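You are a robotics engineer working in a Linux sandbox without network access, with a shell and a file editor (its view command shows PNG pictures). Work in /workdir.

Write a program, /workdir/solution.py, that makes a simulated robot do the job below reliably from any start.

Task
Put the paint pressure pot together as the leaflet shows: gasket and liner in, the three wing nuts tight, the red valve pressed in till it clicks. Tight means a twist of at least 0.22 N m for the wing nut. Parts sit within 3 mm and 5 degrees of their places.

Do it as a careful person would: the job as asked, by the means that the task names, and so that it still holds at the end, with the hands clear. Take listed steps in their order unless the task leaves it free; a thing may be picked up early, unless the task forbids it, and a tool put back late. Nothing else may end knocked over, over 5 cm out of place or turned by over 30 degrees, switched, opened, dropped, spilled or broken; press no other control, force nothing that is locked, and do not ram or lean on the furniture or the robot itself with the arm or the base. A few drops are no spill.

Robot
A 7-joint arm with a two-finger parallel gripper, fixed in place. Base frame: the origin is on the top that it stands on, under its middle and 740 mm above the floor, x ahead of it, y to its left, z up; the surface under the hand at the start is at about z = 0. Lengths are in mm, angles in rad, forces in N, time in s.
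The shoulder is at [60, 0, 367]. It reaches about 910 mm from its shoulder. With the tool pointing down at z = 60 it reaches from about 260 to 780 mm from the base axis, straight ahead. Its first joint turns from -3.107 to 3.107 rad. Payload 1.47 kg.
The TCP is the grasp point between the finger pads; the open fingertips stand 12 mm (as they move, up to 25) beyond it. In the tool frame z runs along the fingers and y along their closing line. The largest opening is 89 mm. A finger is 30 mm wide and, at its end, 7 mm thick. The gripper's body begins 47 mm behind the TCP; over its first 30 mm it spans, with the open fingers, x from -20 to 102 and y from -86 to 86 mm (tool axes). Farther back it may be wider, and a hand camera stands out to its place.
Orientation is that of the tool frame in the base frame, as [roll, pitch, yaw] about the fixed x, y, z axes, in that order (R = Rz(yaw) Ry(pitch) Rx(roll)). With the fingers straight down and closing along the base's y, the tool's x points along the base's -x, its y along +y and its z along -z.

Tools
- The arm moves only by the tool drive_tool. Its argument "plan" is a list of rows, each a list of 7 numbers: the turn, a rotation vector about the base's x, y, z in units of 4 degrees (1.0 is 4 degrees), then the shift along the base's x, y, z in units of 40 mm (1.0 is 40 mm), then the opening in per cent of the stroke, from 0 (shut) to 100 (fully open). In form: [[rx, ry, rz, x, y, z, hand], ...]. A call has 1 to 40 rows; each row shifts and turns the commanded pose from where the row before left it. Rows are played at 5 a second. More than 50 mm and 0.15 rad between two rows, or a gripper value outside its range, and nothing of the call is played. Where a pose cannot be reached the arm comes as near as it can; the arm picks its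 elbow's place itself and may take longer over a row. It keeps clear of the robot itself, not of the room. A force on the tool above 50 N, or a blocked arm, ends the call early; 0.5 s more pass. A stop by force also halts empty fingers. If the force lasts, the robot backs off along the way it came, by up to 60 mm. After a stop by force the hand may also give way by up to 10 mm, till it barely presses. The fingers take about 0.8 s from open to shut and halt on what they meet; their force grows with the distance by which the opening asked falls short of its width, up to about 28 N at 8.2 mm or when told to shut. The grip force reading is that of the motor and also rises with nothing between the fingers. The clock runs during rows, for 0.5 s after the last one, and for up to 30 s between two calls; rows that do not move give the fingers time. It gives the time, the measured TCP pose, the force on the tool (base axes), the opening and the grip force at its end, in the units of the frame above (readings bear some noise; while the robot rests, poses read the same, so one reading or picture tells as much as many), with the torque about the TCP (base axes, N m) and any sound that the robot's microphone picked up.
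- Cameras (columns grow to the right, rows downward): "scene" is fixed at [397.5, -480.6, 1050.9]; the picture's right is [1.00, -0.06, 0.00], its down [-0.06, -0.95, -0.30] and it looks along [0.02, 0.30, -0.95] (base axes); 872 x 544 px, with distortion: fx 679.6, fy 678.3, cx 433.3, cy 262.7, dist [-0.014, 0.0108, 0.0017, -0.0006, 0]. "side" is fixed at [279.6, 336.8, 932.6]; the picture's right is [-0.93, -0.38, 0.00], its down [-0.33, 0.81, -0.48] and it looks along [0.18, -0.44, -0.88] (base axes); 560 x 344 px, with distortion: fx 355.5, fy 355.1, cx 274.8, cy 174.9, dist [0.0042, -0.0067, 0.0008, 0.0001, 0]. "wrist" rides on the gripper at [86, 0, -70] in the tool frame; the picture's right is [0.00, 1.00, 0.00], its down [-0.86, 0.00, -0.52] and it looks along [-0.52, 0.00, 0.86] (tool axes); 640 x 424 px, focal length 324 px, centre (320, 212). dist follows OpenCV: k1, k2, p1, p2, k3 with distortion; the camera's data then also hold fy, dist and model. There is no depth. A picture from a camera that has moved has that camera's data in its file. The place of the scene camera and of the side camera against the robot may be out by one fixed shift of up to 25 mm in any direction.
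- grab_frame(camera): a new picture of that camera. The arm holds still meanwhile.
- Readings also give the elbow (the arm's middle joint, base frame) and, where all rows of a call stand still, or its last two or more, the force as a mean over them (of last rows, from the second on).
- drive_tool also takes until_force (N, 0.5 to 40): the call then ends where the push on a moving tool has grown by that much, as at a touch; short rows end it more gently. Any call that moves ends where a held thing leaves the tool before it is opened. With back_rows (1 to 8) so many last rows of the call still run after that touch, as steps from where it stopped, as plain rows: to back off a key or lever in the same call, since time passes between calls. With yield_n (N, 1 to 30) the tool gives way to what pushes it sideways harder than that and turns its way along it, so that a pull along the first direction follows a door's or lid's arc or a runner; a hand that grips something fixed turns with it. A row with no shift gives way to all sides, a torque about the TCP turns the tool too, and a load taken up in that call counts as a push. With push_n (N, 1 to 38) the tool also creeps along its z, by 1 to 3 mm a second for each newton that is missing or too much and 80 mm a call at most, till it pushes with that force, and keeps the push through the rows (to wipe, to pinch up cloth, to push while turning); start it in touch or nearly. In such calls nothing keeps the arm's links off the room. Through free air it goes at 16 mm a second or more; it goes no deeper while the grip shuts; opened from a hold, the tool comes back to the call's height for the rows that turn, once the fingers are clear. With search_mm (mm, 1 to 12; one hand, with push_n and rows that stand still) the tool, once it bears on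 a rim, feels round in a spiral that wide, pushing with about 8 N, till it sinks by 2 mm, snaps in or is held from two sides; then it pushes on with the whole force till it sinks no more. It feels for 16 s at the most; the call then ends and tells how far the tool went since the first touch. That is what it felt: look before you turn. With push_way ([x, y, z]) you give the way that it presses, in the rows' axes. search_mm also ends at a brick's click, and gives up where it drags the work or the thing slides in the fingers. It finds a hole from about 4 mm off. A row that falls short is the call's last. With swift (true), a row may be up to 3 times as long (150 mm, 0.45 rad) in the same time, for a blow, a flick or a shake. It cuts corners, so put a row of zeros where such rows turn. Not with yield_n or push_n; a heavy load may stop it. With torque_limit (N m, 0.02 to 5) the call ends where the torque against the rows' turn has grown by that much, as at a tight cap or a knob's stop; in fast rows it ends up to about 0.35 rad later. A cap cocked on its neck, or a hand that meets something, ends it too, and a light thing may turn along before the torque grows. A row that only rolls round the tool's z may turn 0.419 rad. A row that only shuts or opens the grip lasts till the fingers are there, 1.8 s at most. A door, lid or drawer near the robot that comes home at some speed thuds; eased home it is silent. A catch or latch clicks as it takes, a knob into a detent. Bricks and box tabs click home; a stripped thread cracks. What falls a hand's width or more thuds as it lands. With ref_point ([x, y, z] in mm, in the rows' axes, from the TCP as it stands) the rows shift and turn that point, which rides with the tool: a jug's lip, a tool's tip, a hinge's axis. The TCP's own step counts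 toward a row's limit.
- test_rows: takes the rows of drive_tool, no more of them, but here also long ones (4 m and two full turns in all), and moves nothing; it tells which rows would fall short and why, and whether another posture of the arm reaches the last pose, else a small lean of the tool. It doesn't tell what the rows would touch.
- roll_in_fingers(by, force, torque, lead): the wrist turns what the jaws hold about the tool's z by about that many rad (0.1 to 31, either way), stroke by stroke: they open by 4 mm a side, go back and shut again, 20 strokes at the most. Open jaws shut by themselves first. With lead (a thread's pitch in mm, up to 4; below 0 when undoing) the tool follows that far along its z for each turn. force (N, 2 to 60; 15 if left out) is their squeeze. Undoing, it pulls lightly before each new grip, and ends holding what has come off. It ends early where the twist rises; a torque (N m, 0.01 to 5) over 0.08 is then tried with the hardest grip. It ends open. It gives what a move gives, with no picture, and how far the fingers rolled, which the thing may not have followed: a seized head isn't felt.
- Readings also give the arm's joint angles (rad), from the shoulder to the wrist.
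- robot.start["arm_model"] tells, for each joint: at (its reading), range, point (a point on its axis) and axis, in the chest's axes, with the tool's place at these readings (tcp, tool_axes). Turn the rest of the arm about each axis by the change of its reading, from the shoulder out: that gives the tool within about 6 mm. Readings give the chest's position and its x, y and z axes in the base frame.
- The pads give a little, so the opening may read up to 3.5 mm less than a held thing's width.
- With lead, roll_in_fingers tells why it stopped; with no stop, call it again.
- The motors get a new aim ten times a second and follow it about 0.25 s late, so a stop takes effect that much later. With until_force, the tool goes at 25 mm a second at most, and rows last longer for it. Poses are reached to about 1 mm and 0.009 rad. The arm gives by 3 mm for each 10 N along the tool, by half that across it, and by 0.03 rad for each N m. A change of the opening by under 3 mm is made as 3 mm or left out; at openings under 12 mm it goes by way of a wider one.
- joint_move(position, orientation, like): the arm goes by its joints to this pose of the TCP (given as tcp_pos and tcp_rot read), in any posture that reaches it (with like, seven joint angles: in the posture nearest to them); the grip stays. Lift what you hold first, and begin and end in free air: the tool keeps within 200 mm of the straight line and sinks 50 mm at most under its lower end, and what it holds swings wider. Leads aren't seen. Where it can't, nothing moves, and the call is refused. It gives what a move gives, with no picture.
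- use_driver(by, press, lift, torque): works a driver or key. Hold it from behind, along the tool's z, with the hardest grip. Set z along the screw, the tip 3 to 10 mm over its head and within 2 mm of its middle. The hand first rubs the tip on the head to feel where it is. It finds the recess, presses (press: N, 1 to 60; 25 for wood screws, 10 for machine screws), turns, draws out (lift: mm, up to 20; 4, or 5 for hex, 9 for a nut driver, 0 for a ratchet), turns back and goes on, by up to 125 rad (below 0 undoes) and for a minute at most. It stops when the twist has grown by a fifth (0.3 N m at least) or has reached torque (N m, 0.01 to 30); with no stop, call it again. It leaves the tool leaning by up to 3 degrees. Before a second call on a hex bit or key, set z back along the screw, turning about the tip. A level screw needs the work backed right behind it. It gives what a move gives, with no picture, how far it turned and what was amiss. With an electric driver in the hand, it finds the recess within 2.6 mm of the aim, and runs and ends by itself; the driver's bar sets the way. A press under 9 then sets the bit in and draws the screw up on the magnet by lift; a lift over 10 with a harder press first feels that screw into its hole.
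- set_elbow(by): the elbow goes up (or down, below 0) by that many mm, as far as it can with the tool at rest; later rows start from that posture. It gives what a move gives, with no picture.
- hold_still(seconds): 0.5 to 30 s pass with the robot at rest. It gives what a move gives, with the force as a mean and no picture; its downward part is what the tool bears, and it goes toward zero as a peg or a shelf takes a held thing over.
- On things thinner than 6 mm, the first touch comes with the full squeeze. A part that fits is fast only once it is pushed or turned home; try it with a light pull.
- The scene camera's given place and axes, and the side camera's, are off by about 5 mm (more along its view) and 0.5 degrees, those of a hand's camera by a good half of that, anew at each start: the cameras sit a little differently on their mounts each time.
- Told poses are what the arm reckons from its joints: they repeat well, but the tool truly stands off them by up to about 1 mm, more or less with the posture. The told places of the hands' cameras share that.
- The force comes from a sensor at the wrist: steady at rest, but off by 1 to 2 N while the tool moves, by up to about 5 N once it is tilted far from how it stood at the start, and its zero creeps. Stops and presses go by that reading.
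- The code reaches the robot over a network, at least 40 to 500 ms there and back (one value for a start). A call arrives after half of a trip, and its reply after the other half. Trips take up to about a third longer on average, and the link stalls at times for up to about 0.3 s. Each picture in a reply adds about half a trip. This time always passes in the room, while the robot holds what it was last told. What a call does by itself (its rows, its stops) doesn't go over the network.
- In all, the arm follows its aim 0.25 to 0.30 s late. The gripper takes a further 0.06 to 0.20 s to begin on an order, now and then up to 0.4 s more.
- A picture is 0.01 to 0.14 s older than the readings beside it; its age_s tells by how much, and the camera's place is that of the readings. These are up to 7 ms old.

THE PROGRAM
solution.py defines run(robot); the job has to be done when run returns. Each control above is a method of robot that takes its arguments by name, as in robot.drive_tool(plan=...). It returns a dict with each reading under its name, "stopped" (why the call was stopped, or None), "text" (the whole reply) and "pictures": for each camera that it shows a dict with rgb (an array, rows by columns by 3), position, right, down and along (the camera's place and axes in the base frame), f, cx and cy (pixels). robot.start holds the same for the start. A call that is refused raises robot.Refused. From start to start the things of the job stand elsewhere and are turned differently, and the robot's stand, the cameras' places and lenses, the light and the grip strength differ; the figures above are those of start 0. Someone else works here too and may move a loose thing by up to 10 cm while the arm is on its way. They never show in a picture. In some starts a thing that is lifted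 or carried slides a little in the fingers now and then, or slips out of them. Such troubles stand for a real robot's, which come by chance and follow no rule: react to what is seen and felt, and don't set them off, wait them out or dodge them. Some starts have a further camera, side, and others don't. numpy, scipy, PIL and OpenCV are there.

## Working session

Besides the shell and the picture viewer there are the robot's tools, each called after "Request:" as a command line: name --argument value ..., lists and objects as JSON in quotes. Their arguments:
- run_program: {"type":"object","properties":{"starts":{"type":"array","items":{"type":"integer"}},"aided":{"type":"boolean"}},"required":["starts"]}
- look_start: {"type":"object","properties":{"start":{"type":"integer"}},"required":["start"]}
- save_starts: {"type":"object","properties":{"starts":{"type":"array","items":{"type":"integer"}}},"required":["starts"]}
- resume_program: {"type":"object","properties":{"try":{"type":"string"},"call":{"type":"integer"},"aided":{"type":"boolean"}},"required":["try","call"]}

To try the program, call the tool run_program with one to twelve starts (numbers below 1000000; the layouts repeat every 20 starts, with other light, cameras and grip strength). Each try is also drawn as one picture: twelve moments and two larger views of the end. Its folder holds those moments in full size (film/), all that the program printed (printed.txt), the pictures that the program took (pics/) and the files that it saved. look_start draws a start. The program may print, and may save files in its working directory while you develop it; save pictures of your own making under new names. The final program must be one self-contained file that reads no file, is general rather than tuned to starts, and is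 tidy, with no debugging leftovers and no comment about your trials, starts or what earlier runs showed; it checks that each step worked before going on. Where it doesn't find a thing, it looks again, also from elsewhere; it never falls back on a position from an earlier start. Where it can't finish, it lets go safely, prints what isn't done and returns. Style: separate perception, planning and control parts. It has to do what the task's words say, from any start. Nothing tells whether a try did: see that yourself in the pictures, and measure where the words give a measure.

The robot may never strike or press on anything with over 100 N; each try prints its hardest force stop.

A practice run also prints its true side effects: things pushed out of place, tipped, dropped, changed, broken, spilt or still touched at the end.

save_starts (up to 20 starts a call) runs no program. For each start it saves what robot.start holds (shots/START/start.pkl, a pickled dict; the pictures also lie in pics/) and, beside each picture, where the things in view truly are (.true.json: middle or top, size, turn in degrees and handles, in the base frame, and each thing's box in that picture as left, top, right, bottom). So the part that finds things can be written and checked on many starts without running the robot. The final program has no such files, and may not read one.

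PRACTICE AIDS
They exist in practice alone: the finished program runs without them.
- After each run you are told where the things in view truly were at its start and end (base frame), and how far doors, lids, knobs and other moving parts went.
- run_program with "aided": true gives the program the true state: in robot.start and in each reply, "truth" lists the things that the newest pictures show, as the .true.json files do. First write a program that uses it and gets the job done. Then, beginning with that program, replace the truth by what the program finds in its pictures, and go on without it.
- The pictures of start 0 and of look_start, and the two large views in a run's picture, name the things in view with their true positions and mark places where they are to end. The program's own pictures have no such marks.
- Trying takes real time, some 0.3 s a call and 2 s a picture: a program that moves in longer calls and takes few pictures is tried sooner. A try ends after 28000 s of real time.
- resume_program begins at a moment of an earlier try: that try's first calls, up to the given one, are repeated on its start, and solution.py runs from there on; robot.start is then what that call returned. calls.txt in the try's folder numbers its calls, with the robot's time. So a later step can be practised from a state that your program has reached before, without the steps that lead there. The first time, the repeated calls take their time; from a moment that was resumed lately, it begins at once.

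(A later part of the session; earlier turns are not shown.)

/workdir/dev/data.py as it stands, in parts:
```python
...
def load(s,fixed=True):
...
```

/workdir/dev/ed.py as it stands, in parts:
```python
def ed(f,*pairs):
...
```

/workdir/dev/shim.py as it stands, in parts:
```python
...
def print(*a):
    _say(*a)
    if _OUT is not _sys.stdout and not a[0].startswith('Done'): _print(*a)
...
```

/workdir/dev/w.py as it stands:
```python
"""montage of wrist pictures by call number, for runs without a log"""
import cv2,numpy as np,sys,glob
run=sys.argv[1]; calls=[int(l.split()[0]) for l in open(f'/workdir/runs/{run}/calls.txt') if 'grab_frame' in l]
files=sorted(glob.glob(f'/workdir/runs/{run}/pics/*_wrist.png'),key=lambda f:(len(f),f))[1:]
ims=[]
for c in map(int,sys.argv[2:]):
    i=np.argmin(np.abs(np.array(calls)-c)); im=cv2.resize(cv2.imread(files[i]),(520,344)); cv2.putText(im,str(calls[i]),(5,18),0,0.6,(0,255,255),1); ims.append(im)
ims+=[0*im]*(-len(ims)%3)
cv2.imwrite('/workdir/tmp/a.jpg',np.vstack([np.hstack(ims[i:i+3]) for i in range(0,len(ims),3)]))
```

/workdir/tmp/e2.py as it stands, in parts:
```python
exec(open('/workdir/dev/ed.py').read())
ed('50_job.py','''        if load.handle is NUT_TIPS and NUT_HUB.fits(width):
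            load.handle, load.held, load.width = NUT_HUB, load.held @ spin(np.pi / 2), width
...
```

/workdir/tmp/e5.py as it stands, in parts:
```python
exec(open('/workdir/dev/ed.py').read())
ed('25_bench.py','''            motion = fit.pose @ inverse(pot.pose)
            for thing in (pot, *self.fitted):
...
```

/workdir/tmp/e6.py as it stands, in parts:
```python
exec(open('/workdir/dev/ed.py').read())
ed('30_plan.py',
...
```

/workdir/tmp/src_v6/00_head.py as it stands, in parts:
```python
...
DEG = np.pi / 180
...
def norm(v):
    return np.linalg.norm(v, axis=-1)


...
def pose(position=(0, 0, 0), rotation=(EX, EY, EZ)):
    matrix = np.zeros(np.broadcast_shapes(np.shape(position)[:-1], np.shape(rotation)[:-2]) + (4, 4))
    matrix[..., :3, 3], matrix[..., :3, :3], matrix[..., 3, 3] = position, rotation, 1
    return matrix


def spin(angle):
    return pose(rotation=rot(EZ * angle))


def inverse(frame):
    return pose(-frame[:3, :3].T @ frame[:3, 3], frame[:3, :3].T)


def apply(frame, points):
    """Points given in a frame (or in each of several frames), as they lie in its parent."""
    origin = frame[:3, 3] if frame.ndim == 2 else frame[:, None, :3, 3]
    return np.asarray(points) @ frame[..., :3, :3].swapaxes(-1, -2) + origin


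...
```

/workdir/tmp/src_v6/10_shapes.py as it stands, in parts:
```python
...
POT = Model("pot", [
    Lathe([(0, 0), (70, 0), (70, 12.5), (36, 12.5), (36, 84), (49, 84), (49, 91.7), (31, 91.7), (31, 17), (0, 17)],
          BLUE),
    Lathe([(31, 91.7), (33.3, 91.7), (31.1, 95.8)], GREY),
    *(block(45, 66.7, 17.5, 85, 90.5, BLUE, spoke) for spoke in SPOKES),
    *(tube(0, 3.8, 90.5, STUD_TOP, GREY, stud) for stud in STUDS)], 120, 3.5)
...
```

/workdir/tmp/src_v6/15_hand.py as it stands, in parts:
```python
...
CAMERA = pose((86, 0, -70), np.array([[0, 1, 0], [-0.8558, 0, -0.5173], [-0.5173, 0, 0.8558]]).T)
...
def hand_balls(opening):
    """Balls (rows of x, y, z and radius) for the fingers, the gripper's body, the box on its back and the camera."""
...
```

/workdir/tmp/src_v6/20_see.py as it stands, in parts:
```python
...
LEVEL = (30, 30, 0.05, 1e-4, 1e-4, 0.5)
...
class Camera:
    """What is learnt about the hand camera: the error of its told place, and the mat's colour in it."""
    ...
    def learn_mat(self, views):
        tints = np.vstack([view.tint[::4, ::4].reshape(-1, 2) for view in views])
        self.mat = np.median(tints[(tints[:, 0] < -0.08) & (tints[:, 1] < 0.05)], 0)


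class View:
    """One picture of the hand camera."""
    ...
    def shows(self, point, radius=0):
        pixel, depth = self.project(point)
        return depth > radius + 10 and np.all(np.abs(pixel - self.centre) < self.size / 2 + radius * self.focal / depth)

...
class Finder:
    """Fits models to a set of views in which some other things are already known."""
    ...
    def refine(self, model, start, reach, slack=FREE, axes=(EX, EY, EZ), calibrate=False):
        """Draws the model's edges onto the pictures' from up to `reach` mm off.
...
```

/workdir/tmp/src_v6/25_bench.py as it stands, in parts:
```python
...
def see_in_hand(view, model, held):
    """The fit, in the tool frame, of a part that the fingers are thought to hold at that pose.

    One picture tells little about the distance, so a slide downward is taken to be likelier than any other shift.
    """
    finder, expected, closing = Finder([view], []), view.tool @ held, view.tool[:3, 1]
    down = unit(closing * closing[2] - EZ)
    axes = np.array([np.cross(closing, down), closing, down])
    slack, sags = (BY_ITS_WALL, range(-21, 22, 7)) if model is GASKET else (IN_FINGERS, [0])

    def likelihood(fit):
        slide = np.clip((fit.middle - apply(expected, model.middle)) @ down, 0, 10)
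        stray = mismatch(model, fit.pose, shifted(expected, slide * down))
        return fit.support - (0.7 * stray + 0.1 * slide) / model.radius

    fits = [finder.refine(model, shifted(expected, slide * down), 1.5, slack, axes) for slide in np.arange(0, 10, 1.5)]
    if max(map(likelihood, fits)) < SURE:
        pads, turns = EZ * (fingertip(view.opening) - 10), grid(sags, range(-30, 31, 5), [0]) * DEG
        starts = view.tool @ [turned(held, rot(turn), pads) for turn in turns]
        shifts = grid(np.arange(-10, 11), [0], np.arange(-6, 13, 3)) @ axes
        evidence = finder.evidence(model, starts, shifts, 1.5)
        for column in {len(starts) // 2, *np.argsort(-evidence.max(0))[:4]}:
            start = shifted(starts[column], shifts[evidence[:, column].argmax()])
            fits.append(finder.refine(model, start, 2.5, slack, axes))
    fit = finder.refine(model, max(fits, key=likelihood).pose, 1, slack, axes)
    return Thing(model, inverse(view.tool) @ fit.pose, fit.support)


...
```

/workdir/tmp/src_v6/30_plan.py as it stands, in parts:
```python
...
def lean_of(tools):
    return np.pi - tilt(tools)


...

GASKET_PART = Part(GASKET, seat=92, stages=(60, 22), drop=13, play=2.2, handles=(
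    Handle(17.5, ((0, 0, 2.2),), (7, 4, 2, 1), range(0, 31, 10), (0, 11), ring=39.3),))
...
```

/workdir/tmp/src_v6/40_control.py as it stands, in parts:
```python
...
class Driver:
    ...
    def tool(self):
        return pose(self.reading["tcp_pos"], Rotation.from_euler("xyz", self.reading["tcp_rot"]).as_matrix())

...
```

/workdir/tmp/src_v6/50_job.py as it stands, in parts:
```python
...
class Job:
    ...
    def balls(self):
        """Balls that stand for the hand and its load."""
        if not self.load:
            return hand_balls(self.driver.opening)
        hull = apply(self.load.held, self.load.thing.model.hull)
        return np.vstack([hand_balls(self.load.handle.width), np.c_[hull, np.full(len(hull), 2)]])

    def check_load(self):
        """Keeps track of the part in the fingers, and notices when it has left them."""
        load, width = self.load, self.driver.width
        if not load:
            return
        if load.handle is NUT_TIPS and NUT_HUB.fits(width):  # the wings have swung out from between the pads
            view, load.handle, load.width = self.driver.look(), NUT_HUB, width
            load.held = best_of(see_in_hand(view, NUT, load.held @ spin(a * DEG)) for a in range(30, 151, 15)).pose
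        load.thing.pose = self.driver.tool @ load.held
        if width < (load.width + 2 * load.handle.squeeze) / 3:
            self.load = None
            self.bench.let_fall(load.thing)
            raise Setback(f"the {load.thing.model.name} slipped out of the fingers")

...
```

View /workdir/tmp/a.jpg

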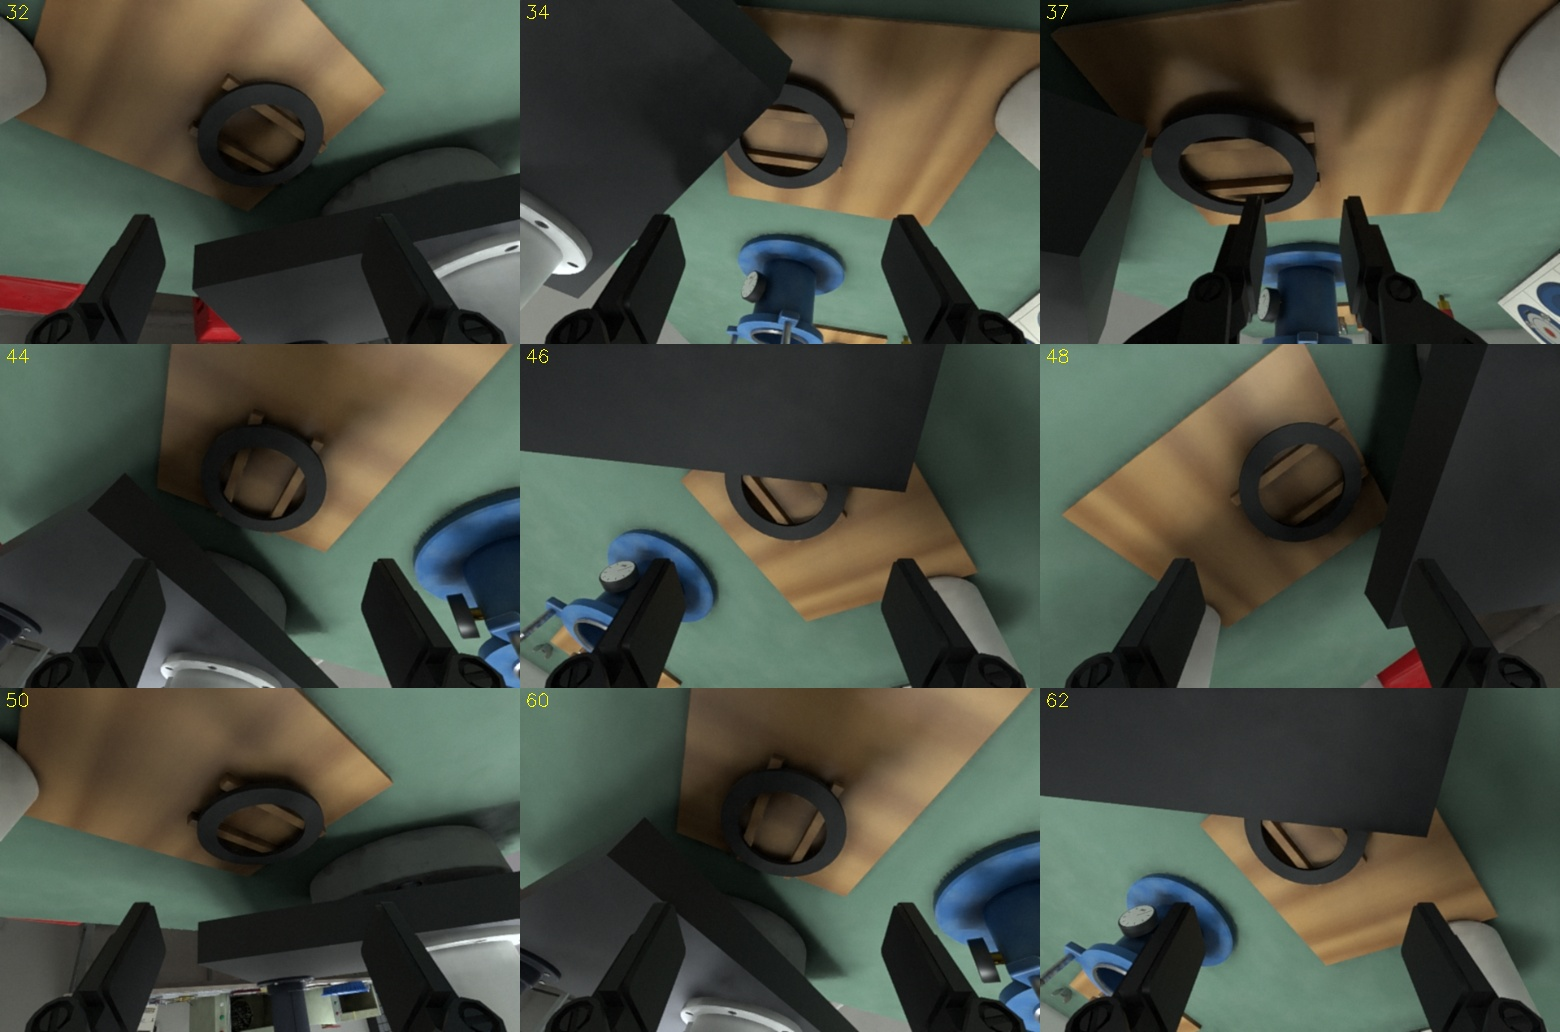

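```bash
cd /workdir && cp solution.py tmp/final_033.py && python - <<'EOF'
import cv2,numpy as np,glob,json
from solution import *
run='033_start128'
calls=[int(l.split()[0]) for l in open(f'/workdir/runs/{run}/calls.txt') if 'grab_frame' in l]
files=sorted(glob.glob(f'/workdir/runs/{run}/pics/*_wrist.png'),key=lambda f:(len(f),f))[1:]
cam=Camera(); vs=[]
for c,f in zip(calls,files):
    j=json.load(open(f[:-3]+'json'))
    if not vs: print(j)
    j['rgb']=cv2.imread(f)[:,:,::-1]
    try: v=View(j,cam,pose(),89)
    except KeyError as e: print(e); break
    v.tool=v.told@inverse(CAMERA); vs.append(v)
    if c>220: break
cam.learn_mat(vs[:9])
for c,v in zip(calls,vs):
    if v.shows(np.array([338,-22,50])):
        F=Finder([v],[]); r=[F.refine(POT,pose((*p,0))@spin(-88*DEG),4,LEVEL) for p in ((332,-10),(344,-34))]
        print(c,[(f.pose[:2,3].round(),round(f.support,2)) for f in r], v.tool[:3,3].round(), (lean_of(v.tool)/DEG).round())
EOF
cat > solution.py <<'EOF'
def run(robot):
    print(robot.start['text'][:1200])
EOF
```

```text
{'position': [142.8, -473.5, 449.4], 'right': [-0.1743, 0.9847, -0.0002], 'down': [0.9789, 0.1732, 0.1079], 'along': [0.1063, 0.0186, -0.9942], 'f': 323.6, 'cx': 320.0, 'cy': 212.0, 'age_s': 0.022}
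2 [(array([328., -10.]), np.float64(0.71)), (array([342., -30.]), np.float64(0.18))] [ 190. -465.  350.] 25.0
4 [(array([328., -10.]), np.float64(0.82)), (array([343., -33.]), np.float64(0.13))] [ 341. -393.  350.] 25.0
6 [(array([328., -12.]), np.float64(0.81)), (array([343., -30.]), np.float64(0.13))] [ 458. -272.  350.] 25.0
8 [(array([329., -13.]), np.float64(0.81)), (array([341., -32.]), np.float64(0.15))] [ 527. -120.  350.] 25.0
10 [(array([329., -14.]), np.float64(0.85)), (array([343., -33.]), np.float64(0.11))] [539.  47. 350.] 25.0
12 [(array([330., -14.]), np.float64(0.82)), (array([342., -34.]), np.float64(0.11))] [494. 209. 350.] 25.0
14 [(array([332., -14.]), np.float64(0.78)), (array([344., -33.]), np.float64(0.26))] [397. 344. 350.] 25.0
21 [(array([331., -14.]), np.float64(0.77)), (array([345., -33.]), np.float64(0.1))] [340. -30. 221.] 0.0
23 [(array([334., -11.]), np.float64(0.86)), (array([343., -33.]), np.float64(0.07))] [347.  39. 213.] 15.0
25 [(array([329.,  -9.]), np.float64(0.79)), (array([343., -34.]), np.float64(0.09))] [310.  27. 216.] 15.0
28 [(array([329., -10.]), np.float64(0.78)), (array([342., -33.]), np.float64(0.08))] [288. -92. 194.] 30.0
34 [(array([328.,  -4.]), np.float64(0.79)), (array([343., -37.]), np.float64(0.22))] [179. 177. 129.] 15.0
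37 [(array([329.,  -6.]), np.float64(0.39)), (array([341., -26.]), np.float64(0.31))] [202. 187.  81.] 20.0
46 [(array([325.,  -6.]), np.float64(0.82)), (array([341., -33.]), np.float64(0.2))] [179. 176. 129.] 15.0
62 [(array([326.,  -6.]), np.float64(0.81)), (array([340., -32.]), np.float64(0.21))] [179. 176. 128.] 15.0
76 [(array([331., -11.]), np.float64(0.04)), (array([347., -33.]), np.float64(0.5))] [344. -47. 175.] 21.0
78 [(array([331., -12.]), np.float64(0.08)), (array([347., -35.]), np.float64(0.83))] [325. 116. 206.] 0.0
80 [(array([332., -12.]), np.float64(0.08)), (array([342., -34.]), np.float64(0.73))] [444. -71. 205.] 0.0
84 [(array([332., -11.]), np.float64(0.04)), (array([347., -33.]), np.float64(0.46))] [361. -70. 177.] 20.0
86 [(array([332., -11.]), np.float64(0.06)), (array([346., -33.]), np.float64(0.45))] [365. -73. 180.] 27.0
89 [(array([332., -11.]), np.float64(0.13)), (array([347., -33.]), np.float64(0.4))] [365. -73. 143.] 27.0
96 [(array([331., -11.]), np.float64(0.03)), (array([346., -34.]), np.float64(0.81))] [346. -34. 207.] 0.0
98 [(array([332., -12.]), np.float64(0.09)), (array([343., -35.]), np.float64(0.71))] [327. -59. 203.] 15.0
103 [(array([337., -10.]), np.float64(0.39)), (array([345., -29.]), np.float64(0.71))] [251. 304. 164.] 15.0
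110 [(array([332.,  -9.]), np.float64(0.22)), (array([347., -30.]), np.float64(0.6))] [295. 302. 142.] 11.0
117 [(array([332., -11.]), np.float64(0.04)), (array([347., -34.]), np.float64(0.6))] [344. -34. 247.] 0.0
118 [(array([332., -11.]), np.float64(0.05)), (array([347., -34.]), np.float64(0.6))] [345. -33. 247.] 0.0
121 [(array([332., -10.]), np.float64(0.04)), (array([347., -34.]), np.float64(0.47))] [344. -33. 202.] 0.0
128 [(array([331., -12.]), np.float64(0.03)), (array([347., -34.]), np.float64(0.5))] [348. -32. 181.] 0.0
130 [(array([332., -11.]), np.float64(0.05)), (array([342., -33.]), np.float64(0.48))] [342. -36. 181.] 0.0
132 [(array([332.,  -8.]), np.float64(0.18)), (array([344., -35.]), np.float64(0.48))] [ 621. -177.  204.] 0.0
137 [(array([337., -10.]), np.float64(0.1)), (array([347., -35.]), np.float64(0.53))] [ 620. -165.  174.] 0.0
143 [(array([331.,  -9.]), np.float64(0.09)), (array([344., -36.]), np.float64(0.45))] [344. -33. 269.] 0.0
144 [(array([331.,  -9.]), np.float64(0.09)), (array([344., -35.]), np.float64(0.46))] [344. -33. 269.] 0.0
147 [(array([332.,  -9.]), np.float64(0.09)), (array([344., -36.]), np.float64(0.32))] [344. -32. 197.] 0.0
154 [(array([332., -10.]), np.float64(0.12)), (array([344., -35.]), np.float64(0.35))] [351. -43. 224.] 0.0
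156 [(array([331., -10.]), np.float64(0.03)), (array([344., -35.]), np.float64(0.27))] [354.   9. 218.] 15.0
184 [(array([332., -11.]), np.float64(0.03)), (array([347., -35.]), np.float64(0.3))] [321.  16. 177.] 0.0
185 [(array([332., -11.]), np.float64(0.03)), (array([347., -34.]), np.float64(0.3))] [321.  16. 177.] 0.0
192 [(array([332.,  -9.]), np.float64(0.04)), (array([346., -34.]), np.float64(0.35))] [304.  13. 227.] 0.0
194 [(array([333., -11.]), np.float64(0.12)), (array([345., -33.]), np.float64(0.35))] [319.  32. 226.] 15.0
196 [(array([332.,  -9.]), np.float64(0.05)), (array([346., -33.]), np.float64(0.26))] [308.   8. 227.] 0.0
198 [(array([332., -13.]), np.float64(0.09)), (array([345., -35.]), np.float64(0.1))] [319.   1. 226.] 15.0
217 [(array([332., -10.]), np.float64(0.03)), (array([345., -36.]), np.float64(0.27))] [304.  17. 221.] 0.0
219 [(array([332., -10.]), np.float64(0.09)), (array([344., -34.]), np.float64(0.27))] [312.  30. 220.] 15.0
```

Request:
resume_program --try "033_start128" --call 38

```text
start 128: the program ran to its end; ended at 68 s after 0 calls; force stops 0; side effects: none; picture: runs/034_start128/film.png
truly, at the start (base frame, mm): blue pressure pot middle [332.0, -10.0, 68.0], turned -88.0 degrees; black gasket middle [181.0, 148.0, 20.0], turned -51.0 degrees; white liner cup middle [282.0, 293.0, 50.0], turned -2.0 degrees; pot lid middle [628.0, -157.0, 70.0], turned -45.0 degrees; red relief valve middle [613.0, -15.0, 20.0], turned -128.0 degrees; wing nut middle [627.0, -374.0, 12.0], turned 51.0 degrees; wing nut middle [559.0, -226.0, 20.0], turned -27.0 degrees; wing nut middle [608.0, -280.0, 20.0], turned -21.0 degrees
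truly, at the end (base frame, mm): blue pressure pot middle [332.0, -10.0, 68.0], turned -88.0 degrees; black gasket middle [181.0, 148.0, 20.0], turned -51.0 degrees; white liner cup middle [282.0, 293.0, 50.0], turned -2.0 degrees; pot lid middle [628.0, -157.0, 70.0], turned -45.0 degrees; red relief valve middle [613.0, -15.0, 20.0], turned -128.0 degrees; wing nut middle [627.0, -374.0, 12.0], turned 51.0 degrees; wing nut middle [559.0, -226.0, 20.0], turned -27.0 degrees; wing nut middle [608.0, -280.0, 20.0], turned -21.0 degrees; gasket board middle [216.0, 176.0, 9.0], turned -51.0 degrees; paint pot leaflet middle [639.0, 230.0, 133.0], turned -42.0 degrees
time_s: 68.3
tcp_pos: [206.2, 181.5, 63.5]
tcp_rot: [3.14, 0.351, 2.121]
ft_force: [-0.2, 0.3, 0.2]
moment: [-0.03, -0.01, 0.0]
gripper_width: 35.6
grip_force: 0.0
joint angles: [1.019, 0.148, -0.019, 2.859, -0.841, 0.424, -0.3]
elbow: [110.9, 80.1, 648.7]
out of reach, approached as far as the arm can: row 2 (row 2: the arm would meet the robot's body; short by 10.0 mm and 0.0 rad)
joints allow a turn about the tool's z of: [0.0, -0.524]
chest position: [0.1, 0.0, 367.0]
chest axes: [[1.0, 0.0, 0.0], [0.0, 1.0, 0.0], [0.0, 0.0, 1.0]]
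```

Request:
resume_program --try "033_start128" --call 55

```text
start 128: the program ran to its end; ended at 101 s after 0 calls; force stops 0; side effects: none; picture: runs/035_start128/film.png
truly, at the start (base frame, mm): blue pressure pot middle [332.0, -10.0, 68.0], turned -88.0 degrees; black gasket middle [181.0, 148.0, 20.0], turned -51.0 degrees; white liner cup middle [282.0, 293.0, 50.0], turned -2.0 degrees; pot lid middle [628.0, -157.0, 70.0], turned -45.0 degrees; red relief valve middle [613.0, -15.0, 20.0], turned -128.0 degrees; wing nut middle [627.0, -374.0, 12.0], turned 51.0 degrees; wing nut middle [559.0, -226.0, 20.0], turned -27.0 degrees; wing nut middle [608.0, -280.0, 20.0], turned -21.0 degrees
truly, at the end (base frame, mm): blue pressure pot middle [332.0, -10.0, 68.0], turned -88.0 degrees; black gasket middle [181.0, 148.0, 20.0], turned -51.0 degrees; white liner cup middle [282.0, 293.0, 50.0], turned -2.0 degrees; pot lid middle [628.0, -157.0, 70.0], turned -45.0 degrees; red relief valve middle [613.0, -15.0, 20.0], turned -128.0 degrees; wing nut middle [627.0, -374.0, 12.0], turned 51.0 degrees; wing nut middle [559.0, -226.0, 20.0], turned -27.0 degrees; wing nut middle [608.0, -280.0, 20.0], turned -21.0 degrees; gasket board middle [216.0, 176.0, 9.0], turned -51.0 degrees; paint pot leaflet middle [639.0, 230.0, 133.0], turned -42.0 degrees
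time_s: 100.8
tcp_pos: [205.9, 182.2, 69.8]
tcp_rot: [3.14, 0.525, 2.116]
ft_force: [0.3, 0.3, 0.2]
moment: [-0.02, 0.05, -0.01]
gripper_width: 35.2
grip_force: 0.0
joint angles: [1.147, 0.197, 0.007, 2.77, -0.763, 0.641, -0.239]
elbow: [103.9, 99.1, 643.7]
out of reach, approached as far as the arm can: row 1 (row 1: the arm would meet the robot's body; short by 17.0 mm and 0.0 rad)
joints allow a turn about the tool's z of: [0.0, -0.698]
chest position: [0.1, 0.0, 367.0]
chest axes: [[1.0, 0.0, 0.0], [0.0, 1.0, 0.0], [0.0, 0.0, 1.0]]
```

```bash
cd /workdir && cp tmp/final_033.py solution.py
```

```text
(no output)
```

```bash
cd /workdir && cat > solution.py <<'EOF'
def run(robot):
    s=robot.start
    print(s['tcp_pos'], s['tcp_rot'], s['joint angles'], s['ft_force'], s['stopped'], s.get('heard'))
EOF
```

```text
(no output)
```

Request:
resume_program --try "033_start128" --call 69

```text
start 128: the program ran to its end; ended at 130 s after 0 calls; force stops 0; side effects: none; picture: runs/036_start128/film.png
truly, at the start (base frame, mm): blue pressure pot middle [332.0, -10.0, 68.0], turned -88.0 degrees; black gasket middle [181.0, 148.0, 20.0], turned -51.0 degrees; white liner cup middle [282.0, 293.0, 50.0], turned -2.0 degrees; pot lid middle [628.0, -157.0, 70.0], turned -45.0 degrees; red relief valve middle [613.0, -15.0, 20.0], turned -128.0 degrees; wing nut middle [627.0, -374.0, 12.0], turned 51.0 degrees; wing nut middle [559.0, -226.0, 20.0], turned -27.0 degrees; wing nut middle [608.0, -280.0, 20.0], turned -21.0 degrees
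truly, at the end (base frame, mm): blue pressure pot middle [332.0, -10.0, 68.0], turned -88.0 degrees; black gasket middle [181.0, 148.0, 20.0], turned -51.0 degrees; white liner cup middle [282.0, 293.0, 50.0], turned -2.0 degrees; pot lid middle [628.0, -157.0, 70.0], turned -45.0 degrees; red relief valve middle [613.0, -15.0, 20.0], turned -128.0 degrees; wing nut middle [627.0, -374.0, 12.0], turned 51.0 degrees; wing nut middle [559.0, -226.0, 20.0], turned -27.0 degrees; wing nut middle [608.0, -280.0, 20.0], turned -21.0 degrees; gasket board middle [216.0, 176.0, 9.0], turned -51.0 degrees; paint pot leaflet middle [639.0, 230.0, 133.0], turned -42.0 degrees
[211.3, 175.6, 85.7] [-3.141, 0.354, 2.016] [0.956, 0.035, 0.044, 2.882, -0.653, 0.51, -0.398] [0.0, 0.1, 0.2] None None
```

Request:
resume_program --try "033_start128" --call 73

```text
start 128: the program ran to its end; ended at 140 s after 0 calls; force stops 0; side effects: pot gasket is still touched; picture: runs/037_start128/film.png
truly, at the start (base frame, mm): blue pressure pot middle [332.0, -10.0, 68.0], turned -88.0 degrees; black gasket middle [181.0, 148.0, 20.0], turned -51.0 degrees; white liner cup middle [282.0, 293.0, 50.0], turned -2.0 degrees; pot lid middle [628.0, -157.0, 70.0], turned -45.0 degrees; red relief valve middle [613.0, -15.0, 20.0], turned -128.0 degrees; wing nut middle [627.0, -374.0, 12.0], turned 51.0 degrees; wing nut middle [559.0, -226.0, 20.0], turned -27.0 degrees; wing nut middle [608.0, -280.0, 20.0], turned -21.0 degrees
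truly, at the end (base frame, mm): blue pressure pot middle [332.0, -10.0, 68.0], turned -88.0 degrees; black gasket middle [181.0, 148.0, 139.0], turned -50.0 degrees; white liner cup middle [282.0, 292.0, 50.0], turned -2.0 degrees; pot lid middle [628.0, -157.0, 70.0], turned -45.0 degrees; red relief valve middle [613.0, -15.0, 20.0], turned -128.0 degrees; wing nut middle [627.0, -374.0, 12.0], turned 51.0 degrees; wing nut middle [559.0, -226.0, 20.0], turned -27.0 degrees; wing nut middle [608.0, -280.0, 20.0], turned -21.0 degrees; gasket board middle [216.0, 176.0, 9.0], turned -51.0 degrees; paint pot leaflet middle [639.0, 230.0, 133.0], turned -42.0 degrees
[216.5, 161.1, 179.1] [-3.141, 0.352, 2.016] [1.018, -0.436, 0.024, 2.922, -0.363, 0.892, -0.714] [0.1, 0.2, 0.1] None None
```

```bash
cd /workdir && cp tmp/final_033.py solution.py
```

```text
(no output)
```

```bash
cd /workdir && cat > solution.py <<'EOF'
def run(robot):
    s=robot.start
    print(s['tcp_pos'], s['tcp_rot'], s['joint angles'], s['ft_force'], s['stopped'], s.get('heard'))
EOF
```

```text
(no output)
```

Request:
resume_program --try "033_start128" --call 74

```text
start 128: the program ran to its end; ended at 142 s after 0 calls; force stops 0; side effects: pot gasket is still touched; picture: runs/038_start128/film.png
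truly, at the start (base frame, mm): blue pressure pot middle [332.0, -10.0, 68.0], turned -88.0 degrees; black gasket middle [181.0, 148.0, 20.0], turned -51.0 degrees; white liner cup middle [282.0, 293.0, 50.0], turned -2.0 degrees; pot lid middle [628.0, -157.0, 70.0], turned -45.0 degrees; red relief valve middle [613.0, -15.0, 20.0], turned -128.0 degrees; wing nut middle [627.0, -374.0, 12.0], turned 51.0 degrees; wing nut middle [559.0, -226.0, 20.0], turned -27.0 degrees; wing nut middle [608.0, -280.0, 20.0], turned -21.0 degrees
truly, at the end (base frame, mm): blue pressure pot middle [332.0, -10.0, 68.0], turned -88.0 degrees; black gasket middle [269.0, 97.0, 142.0], turned -94.0 degrees; white liner cup middle [282.0, 292.0, 50.0], turned -2.0 degrees; pot lid middle [628.0, -157.0, 70.0], turned -45.0 degrees; red relief valve middle [613.0, -15.0, 20.0], turned -128.0 degrees; wing nut middle [627.0, -374.0, 12.0], turned 51.0 degrees; wing nut middle [559.0, -226.0, 20.0], turned -27.0 degrees; wing nut middle [608.0, -280.0, 20.0], turned -21.0 degrees; gasket board middle [216.0, 176.0, 9.0], turned -51.0 degrees; paint pot leaflet middle [639.0, 230.0, 133.0], turned -42.0 degrees; lid board middle [594.0, -191.0, 39.0], turned -45.0 degrees
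[304.1, 81.7, 182.3] [3.136, 0.345, 1.26] [0.49, -0.267, 0.007, 2.763, -0.3, 0.918, -0.546] [-0.1, 0.2, -0.1] None None
```

```bash
cd /workdir && cp tmp/final_033.py solution.py; sed -n 415,450p runs/033_start126/calls.txt | tr '\n' ';'; grep -h "slipped" -B4 runs/0[12]*/trace.txt | grep -o "Trying again: the [a-z ]* slipped" | sort | uniq -c; ls -d runs/0[12]*/trace.txt | wc -l
```

```text
415 882.2 s joint_move;416 882.5 s grab_frame;417 887.3 s joint_move;418 887.5 s grab_frame;419 893.1 s joint_move;420 894.4 s joint_move;421 894.7 s grab_frame;422 896.9 s joint_move;423 897.1 s grab_frame;424 903.6 s joint_move;425 903.8 s grab_frame;426 905.2 s joint_move;427 908.4 s joint_move;428 909.6 s joint_move;429 909.8 s grab_frame;430 922.1 s drive_tool;431 924.5 s joint_move;432 924.8 s grab_frame;433 927.1 s joint_move;434 927.3 s grab_frame;435 930.2 s joint_move;436 930.5 s grab_frame;437 933.7 s joint_move;438 933.9 s grab_frame;439 947.6 s drive_tool;440 950.2 s joint_move;441 950.4 s grab_frame;442 952.8 s joint_move;443 953.0 s grab_frame;444 959.5 s joint_move;445 959.7 s grab_frame;446 961.1 s joint_move;447 964.2 s joint_move;448 965.4 s joint_move;449 965.7 s grab_frame;450 978.2 s drive_tool;      2 Trying again: the gasket slipped
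      4 Trying again: the lid slipped
      1 Trying again: the liner slipped
      9 Trying again: the valve slipped
      9 Trying again: the wing nut slipped
56
```

```bash
cd /workdir && python dev/w.py 033_start128 76 78 80 84 86 89; grep -h "see_in_hand.*gasket" runs/02*/trace.txt | sed 's/.* r \[\([^]]*\)\].* T\([0-9]*\) Y[-0-9.]*$/\2/' | sort -n | uniq -c | tr '\n' ';'
```

```text
     89 0;     15 1;      4 2;      3 3;      2 4;      2 5;      2 6;      1 10;      3 13;      1 15;      1 18;      1 27;
```

View /workdir/tmp/a.jpg

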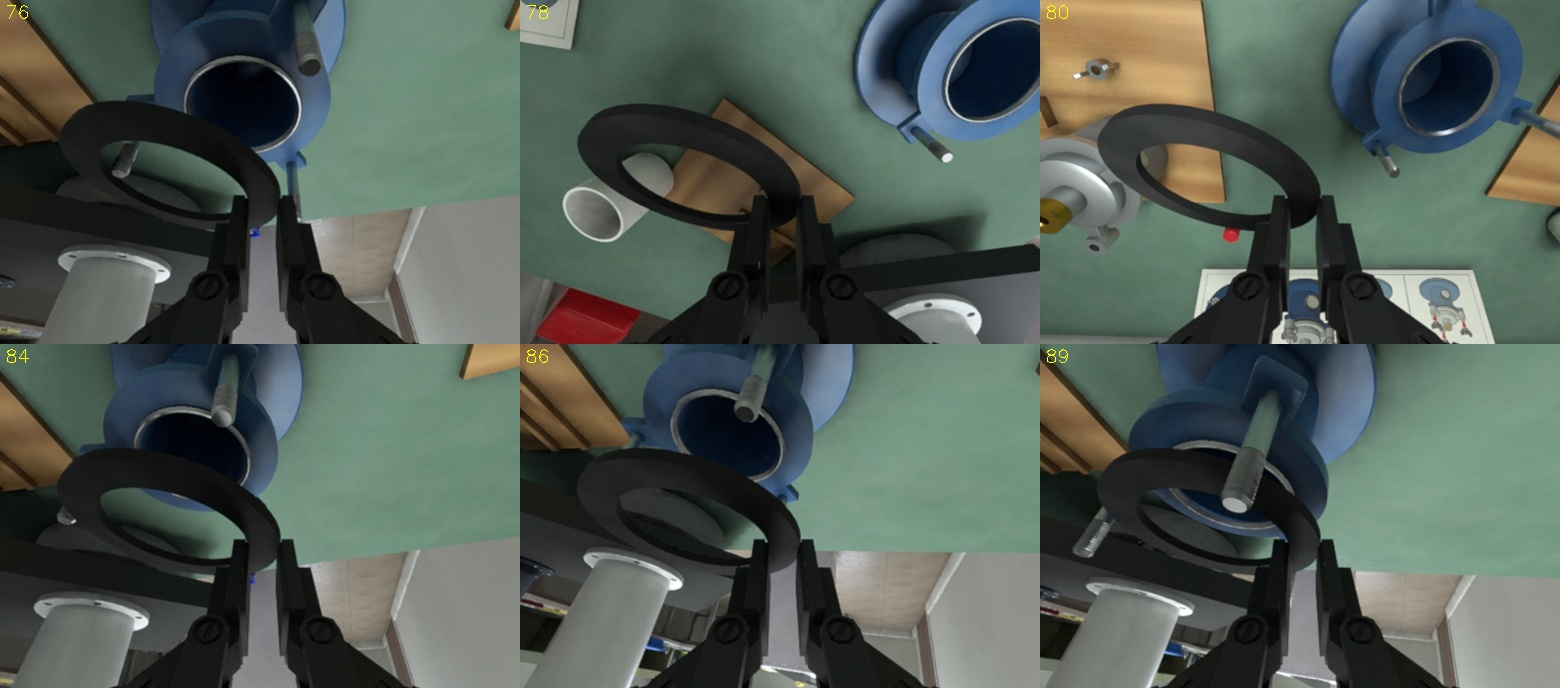

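```bash
cd /workdir && cmp solution.py tmp/final_033.py && diff -r src tmp/src_v6 && echo same; cat dev/t_dry.py; cat dev/all.sh; grep -h "see_in_hand" runs/02[2-8]*/trace.txt | python -c "
import sys,re,numpy as np,collections
d=collections.defaultdict(list)
for l in sys.stdin:
    m=re.search(r'd \[([^\]]*)\] r \[([^\]]*)\] w[\d.]+ ([a-z ]+) \[',l)
    d[m[3]].append([np.linalg.norm([float(x) for x in m[i].split()]) for i in (1,2)])
for k,v in d.items(): v=np.array(v); print(k,len(v),np.sort(v[:,0])[-6:].round(),np.sort(v[:,1])[-6:].round())
"
```

```text
same
"""The whole job on a kinematic robot with perfect sight: reports setbacks and the least true clearance of swings."""
from t_plan import *
import data,warnings
warnings.simplefilter('ignore')
class Fake:
    class Refused(Exception): pass
    def __init__(s,start):
        s.start=start; s.arm=Arm(start); s.arm.range=np.transpose(start["arm_model"]["range"])+[[0.03],[-0.03]]; s.arm.stretch/=0.98; s.q=np.array(start['joint angles']); s.T=s.arm.forward(s.q[None])[0][0]; s.w=89; s.n=0; s.dq=0; s.worst=(99,''); s.notes=[]; s.obj=0; s.top=(0,'')
    def rd(s): return {'tcp_pos':s.T[:3,3].copy(),'tcp_rot':Rotation.from_matrix(s.T[:3,:3]).as_euler('xyz'),'joint angles':s.q,'gripper_width':s.w,'moment':[0,0,0],'stopped':None,'heard':'snap'}
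    def joint_move(s,position,orientation,like):
        T=pose(position,Rotation.from_euler('xyz',orientation).as_matrix()); path=np.linspace(s.q,like,40); j=s.job; s.n+=1; s.dq+=np.abs(s.q-like).max()
        c,r=s.arm.balls(path,j.balls()); P=s.arm.forward(path)[0][:,:3,3]
        if P[:,2].min()<min(P[0,2],P[-1,2])-45: s.notes.append('SINK')
        if j.load: s.top=max(s.top,(round(apply(s.arm.forward(path)[0]@j.load.held,j.load.thing.model.hull)[...,2].min(1).max()),s.step))
        for t in s.truth.things(j.load and j.load.thing):
            d=(t.distance(c.reshape(-1,3)).reshape(c.shape[:2])-r).min() if norm(c-t.middle).min()<t.model.radius+90 else 99
            if d<s.worst[0]: s.worst=(round(float(d),1),t.model.name,s.step)
        s.q,s.T=np.array(like),T; return s.rd()
    def drive_tool(s,plan,**k):
        for r in plan: s.T=pose(s.T[:3,3]+40*np.array(r[3:6]),rot(4*DEG*np.array(r[:3]))@s.T[:3,:3]); s.w=max(r[6]*.89,s.obj)
        q,ok=s.arm.adjust(s.T[None],s.q[None]); s.q=q[0]
        if not ok[0]: s.notes.append('SHORT '+s.step)
        return s.rd()
    def grab_frame(s,camera):
        C=s.T@CAMERA; return {'pictures':{'wrist':dict(rgb=np.zeros((4,4,3),np.uint8),position=C[:3,3],right=C[:3,0],down=C[:3,1],along=C[:3,2],f=324,cx=320,cy=212)}}
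data.see_in_hand=lambda v,m,h: Thing(m,h,1)
Bench.place_pot=lambda *a,**k: True; Bench.still_there=lambda *a: True
class Dry(Job):
    def examine(j,t):
        if tilt(t.pose)<30*DEG and t.model is NUT and getattr(t,'put',0): t.pose=pose(t.middle*[1,1,0]); t.put=0
        n=2 if tilt(t.pose)<.05 else 4; v=j.inspect(t,n)
        if len(v)<n: j.R.notes.append('%d views %s'%(len(v),t.model.name))
        elif angle_between(v[0].eye-t.middle,v[1].eye-t.middle)<25*DEG: j.R.notes.append('alike '+t.model.name)
        return True
    def take(j,p,t,tr):
        j.R.obj=tr.handle.width
        if tr.cost>1.2: j.R.notes.append('%s:w%.0f c%.1f %.0f/%.0f'%(t.model.name,tr.handle.width,tr.cost,lean_of(t.pose@tr.grasp)/DEG,lean_of(tr.goal@tr.grasp)/DEG))
        Job.take(j,p,t,tr)
    def set_down(j,g): t=j.load.thing; Job.set_down(j,g); t.pose=g; t.put=1
    def release(j): Job.release(j); j.R.obj=0
    def run_down(j,n,l): j.reach_nut(n); j.leave_nut(n); n.pose=shifted(n.pose,-7.5*EZ); return True
    def tighten(j,n,r):
        if r>.05: j.check_nut(n); j.reach_nut(n); j.leave_nut(n)
        return True
def make(s):
    R=Fake(pickle.load(open(f'/workdir/shots/{s}/start.pkl','rb'))); j=Dry(R); j.R=R; R.job=j; R.truth=b=bench_of(s)
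    for t in b.loose:
        if t.model is LINER and tilt(t.pose)>2.5: t.pose=turned(t.pose,rot(t.pose[:3,0]*np.pi),t.middle)
        t.pose=b.grounded(t)
    return R,j
if __name__=='__main__':
  for s in [int(a) for a in sys.argv[1:]] or ALL:
    R,j=make(s); t0=time.time(); R.step='survey'; print(s)
    n=[len(j.look_from(j.planner().overview(*SURVEYS[0])))]; j.bench=R.truth
    n+=[len(j.inspect(t,4)) for t in (j.bench.pot,*[t for t in j.bench.fixtures if 'board' in t.model.name])]+[len(j.look_from(j.planner().overview(*a))) for a in SURVEYS]
    try:
        for R.step,f in (('gasket',lambda:j.fit(GASKET_PART)),('liner',lambda:j.fit(LINER_PART)),('lid',lambda:j.fit(LID_PART)),('nuts',j.fit_nuts),('valve',j.fit_valve),('end',j.withdraw)): f()
    except (GaveUp,Setback) as e: R.notes.append('STOP %s'%e)
    print('  dry',n,R.n,'%.0f rad'%R.dq,R.worst,R.top,R.notes,'%.0fs'%(time.time()-t0),flush=True)
python3 $1 12 20 21 22 23 24 25 26 27 28 > /workdir/tmp/o1 2>&1 &  python3 $1 29 30 31 33 34 35 36 37 38 39 > /workdir/tmp/o2 2>&1; wait
cat /workdir/tmp/o1 /workdir/tmp/o2 | awk '/^[0-9]/{s=$1;next}{print $1,$2,s,$0}' | sed 's/  */ /g' | sort -s -k1,1 | cut -d' ' -f3- | cut -c1-${2:-110}
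gasket 115 [ 6.  7.  8.  8. 10. 24.] [10. 13. 13. 15. 18. 28.]
lid 118 [4. 5. 5. 6. 7. 8.] [2. 3. 3. 4. 6. 7.]
valve 283 [5. 5. 6. 6. 7. 7.] [ 4.  5.  5.  5.  7. 12.]
liner 101 [6. 6. 6. 7. 7. 9.] [4. 4. 4. 4. 6. 6.]
wing nut 160 [3. 4. 6. 6. 6. 7.] [ 5.  6.  7.  7. 10. 11.]
```

```bash
cd /workdir && python - <<'EOF'
exec(open('dev/ed.py').read())
ed('50_job.py',('''        """Balls that stand for the hand and its load."""''','''    def check_load'''),
'''        """Balls that stand for the hand and its load."""
        load = self.load
        if not load:
            return hand_balls(self.driver.opening)
        hull = apply(load.held, load.thing.model.hull)
        if load.handle.ring:  # its far side may droop
            hull = np.vstack([hull, hull - 0.45 * np.outer(np.abs(hull[:, 1]), load.held[:3, 2])])
        return np.vstack([hand_balls(load.handle.width), np.c_[hull, np.full(len(hull), 2)]])

''')
ed('25_bench.py','range(-21, 22, 7)','range(-28, 29, 7)')
ed('dev/t_dry.py',"'moment':[0,0,0],","'moment':[0,0,0],'ft_force':[0,0,0],")
EOF
sh dev/build.sh; cd dev; export OMP_NUM_THREADS=1 OPENBLAS_NUM_THREADS=1; sh all.sh t_dry.py 200
```

```text
2044 solution.py
12 dry [9, 4, 4, 4, 9, 8, 6] 146 134 rad (-2.9, 'lid board', 'lid') (289, 'gasket') ['lid:w7 c4.4 60/68'] 26s
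20 dry [9, 4, 4, 4, 9, 8, 6] 127 116 rad (2.6, 'gasket board', 'gasket') (294, 'gasket') ['wing nut:w4 c3.0 30/30'] 24s
21 dry [9, 4, 4, 4, 9, 8, 6] 131 103 rad (4.2, 'pot', 'gasket') (293, 'gasket') ['wing nut:w18 c1.3 10/10'] 28s
22 dry [9, 4, 4, 4, 9, 8, 6] 120 102 rad (4.3, 'pot', 'gasket') (202, 'nuts') [] 25s
23 dry [9, 4, 4, 4, 9, 8, 6] 124 117 rad (2.6, 'gasket board', 'gasket') (235, 'gasket') [] 24s
24 dry [9, 4, 4, 4, 9, 8, 6] 123 102 rad (4.2, 'pot', 'gasket') (311, 'gasket') [] 23s
25 dry [9, 4, 4, 4, 9, 8, 6] 130 107 rad (2.3, 'gasket board', 'gasket') (243, 'gasket') [] 25s
26 dry [9, 4, 4, 4, 9, 8, 6] 128 103 rad (1.3, 'gasket board', 'gasket') (252, 'gasket') [] 26s
27 dry [9, 4, 4, 4, 9, 8, 6] 137 119 rad (0.3, "robot's foot", 'gasket') (195, 'gasket') ['lid:w26 c2.5 42/70'] 27s
28 dry [9, 4, 4, 4, 9, 8, 6] 130 119 rad (1.0, "robot's foot", 'gasket') (235, 'gasket') [] 27s
29 dry [9, 4, 4, 4, 9, 8, 6] 124 110 rad (2.2, 'gasket board', 'gasket') (285, 'gasket') [] 23s
30 dry [9, 4, 4, 4, 9, 8, 6] 123 111 rad (2.6, 'gasket board', 'gasket') (288, 'gasket') [] 23s
31 dry [9, 4, 4, 4, 9, 8, 6] 126 110 rad (2.2, 'gasket board', 'gasket') (290, 'gasket') [] 24s
33 dry [9, 4, 4, 4, 9, 8, 6] 120 103 rad (2.6, 'gasket board', 'gasket') (292, 'gasket') [] 25s
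34 dry [9, 4, 4, 4, 9, 8, 6] 124 113 rad (4.2, 'pot', 'gasket') (237, 'gasket') [] 25s
35 dry [9, 4, 4, 4, 9, 8, 6] 122 106 rad (4.3, 'pot', 'gasket') (231, 'gasket') [] 25s
36 dry [9, 4, 4, 4, 9, 8, 6] 138 122 rad (2.5, 'gasket board', 'gasket') (240, 'nuts') ['wing nut:w37 c5.7 10/90', 'SINK'] 28s
37 dry [9, 4, 4, 4, 9, 8, 6] 127 113 rad (4.2, 'pot', 'gasket') (299, 'gasket') ['wing nut:w37 c3.1 40/40'] 31s
38 dry [9, 4, 4, 4, 9, 8, 6] 127 100 rad (2.4, 'gasket board', 'gasket') (246, 'gasket') [] 27s
39 dry [9, 4, 4, 4, 9, 8, 6] 125 96 rad (1.3, 'gasket board', 'gasket') (192, 'gasket') [] 25s
```

```bash
cd /workdir && sed -i 's/seat=92, stages=(60, 22)/seat=92, stages=(90, 22)/' src/30_plan.py && sh dev/build.sh; cd dev; export OMP_NUM_THREADS=1 OPENBLAS_NUM_THREADS=1; sh all.sh t_dry.py 200
```

```text
2044 solution.py
12 dry [9, 4, 4, 4, 9, 8, 6] 144 133 rad (-2.9, 'lid board', 'lid') (195, 'gasket') ['lid:w7 c4.4 60/68'] 26s
20 dry [9, 4, 4, 4, 9, 8, 6] 125 116 rad (2.6, 'gasket board', 'gasket') (198, 'gasket') ['wing nut:w4 c3.0 30/30'] 25s
21 dry [9, 4, 4, 4, 9, 8, 6] 129 102 rad (8.2, 'pot', 'gasket') (200, 'gasket') ['wing nut:w18 c1.3 10/10'] 24s
22 dry [9, 4, 4, 4, 9, 8, 6] 119 102 rad (7.6, 'pot', 'gasket') (202, 'nuts') [] 27s
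23 dry [9, 4, 4, 4, 9, 8, 6] 122 116 rad (2.6, 'gasket board', 'gasket') (192, 'gasket') [] 27s
24 dry [9, 4, 4, 4, 9, 8, 6] 121 101 rad (8.1, 'pot', 'gasket') (216, 'gasket') [] 26s
25 dry [9, 4, 4, 4, 9, 8, 6] 128 107 rad (2.3, 'gasket board', 'gasket') (198, 'gasket') [] 29s
26 dry [9, 4, 4, 4, 9, 8, 6] 126 103 rad (1.3, 'gasket board', 'gasket') (207, 'gasket') [] 27s
27 dry [9, 4, 4, 4, 9, 8, 6] 136 119 rad (0.3, "robot's foot", 'gasket') (196, 'gasket') ['lid:w26 c2.5 42/70'] 29s
28 dry [9, 4, 4, 4, 9, 8, 6] 129 118 rad (1.0, "robot's foot", 'gasket') (194, 'lid') [] 20s
29 dry [9, 4, 4, 4, 9, 8, 6] 122 109 rad (2.2, 'gasket board', 'gasket') (191, 'gasket') [] 23s
30 dry [9, 4, 4, 4, 9, 8, 6] 121 110 rad (2.6, 'gasket board', 'gasket') (194, 'gasket') [] 23s
31 dry [9, 4, 4, 4, 9, 8, 6] 124 110 rad (2.2, 'gasket board', 'gasket') (194, 'gasket') [] 21s
33 dry [9, 4, 4, 4, 9, 8, 6] 118 102 rad (2.6, 'gasket board', 'gasket') (205, 'nuts') [] 27s
34 dry [9, 4, 4, 4, 9, 8, 6] 123 113 rad (8.1, 'pot', 'gasket') (211, 'nuts') [] 25s
35 dry [9, 4, 4, 4, 9, 8, 6] 121 106 rad (6.7, "robot's foot", 'gasket') (210, 'nuts') [] 29s
36 dry [9, 4, 4, 4, 9, 8, 6] 137 121 rad (2.5, 'gasket board', 'gasket') (240, 'nuts') ['wing nut:w37 c5.7 10/90', 'SINK'] 31s
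37 dry [9, 4, 4, 4, 9, 8, 6] 126 112 rad (8.1, 'pot', 'gasket') (205, 'gasket') ['wing nut:w37 c3.1 40/40'] 34s
38 dry [9, 4, 4, 4, 9, 8, 6] 125 99 rad (2.4, 'gasket board', 'gasket') (202, 'gasket') [] 29s
39 dry [9, 4, 4, 4, 9, 8, 6] 124 96 rad (1.3, 'gasket board', 'gasket') (193, 'gasket') [] 22s
```

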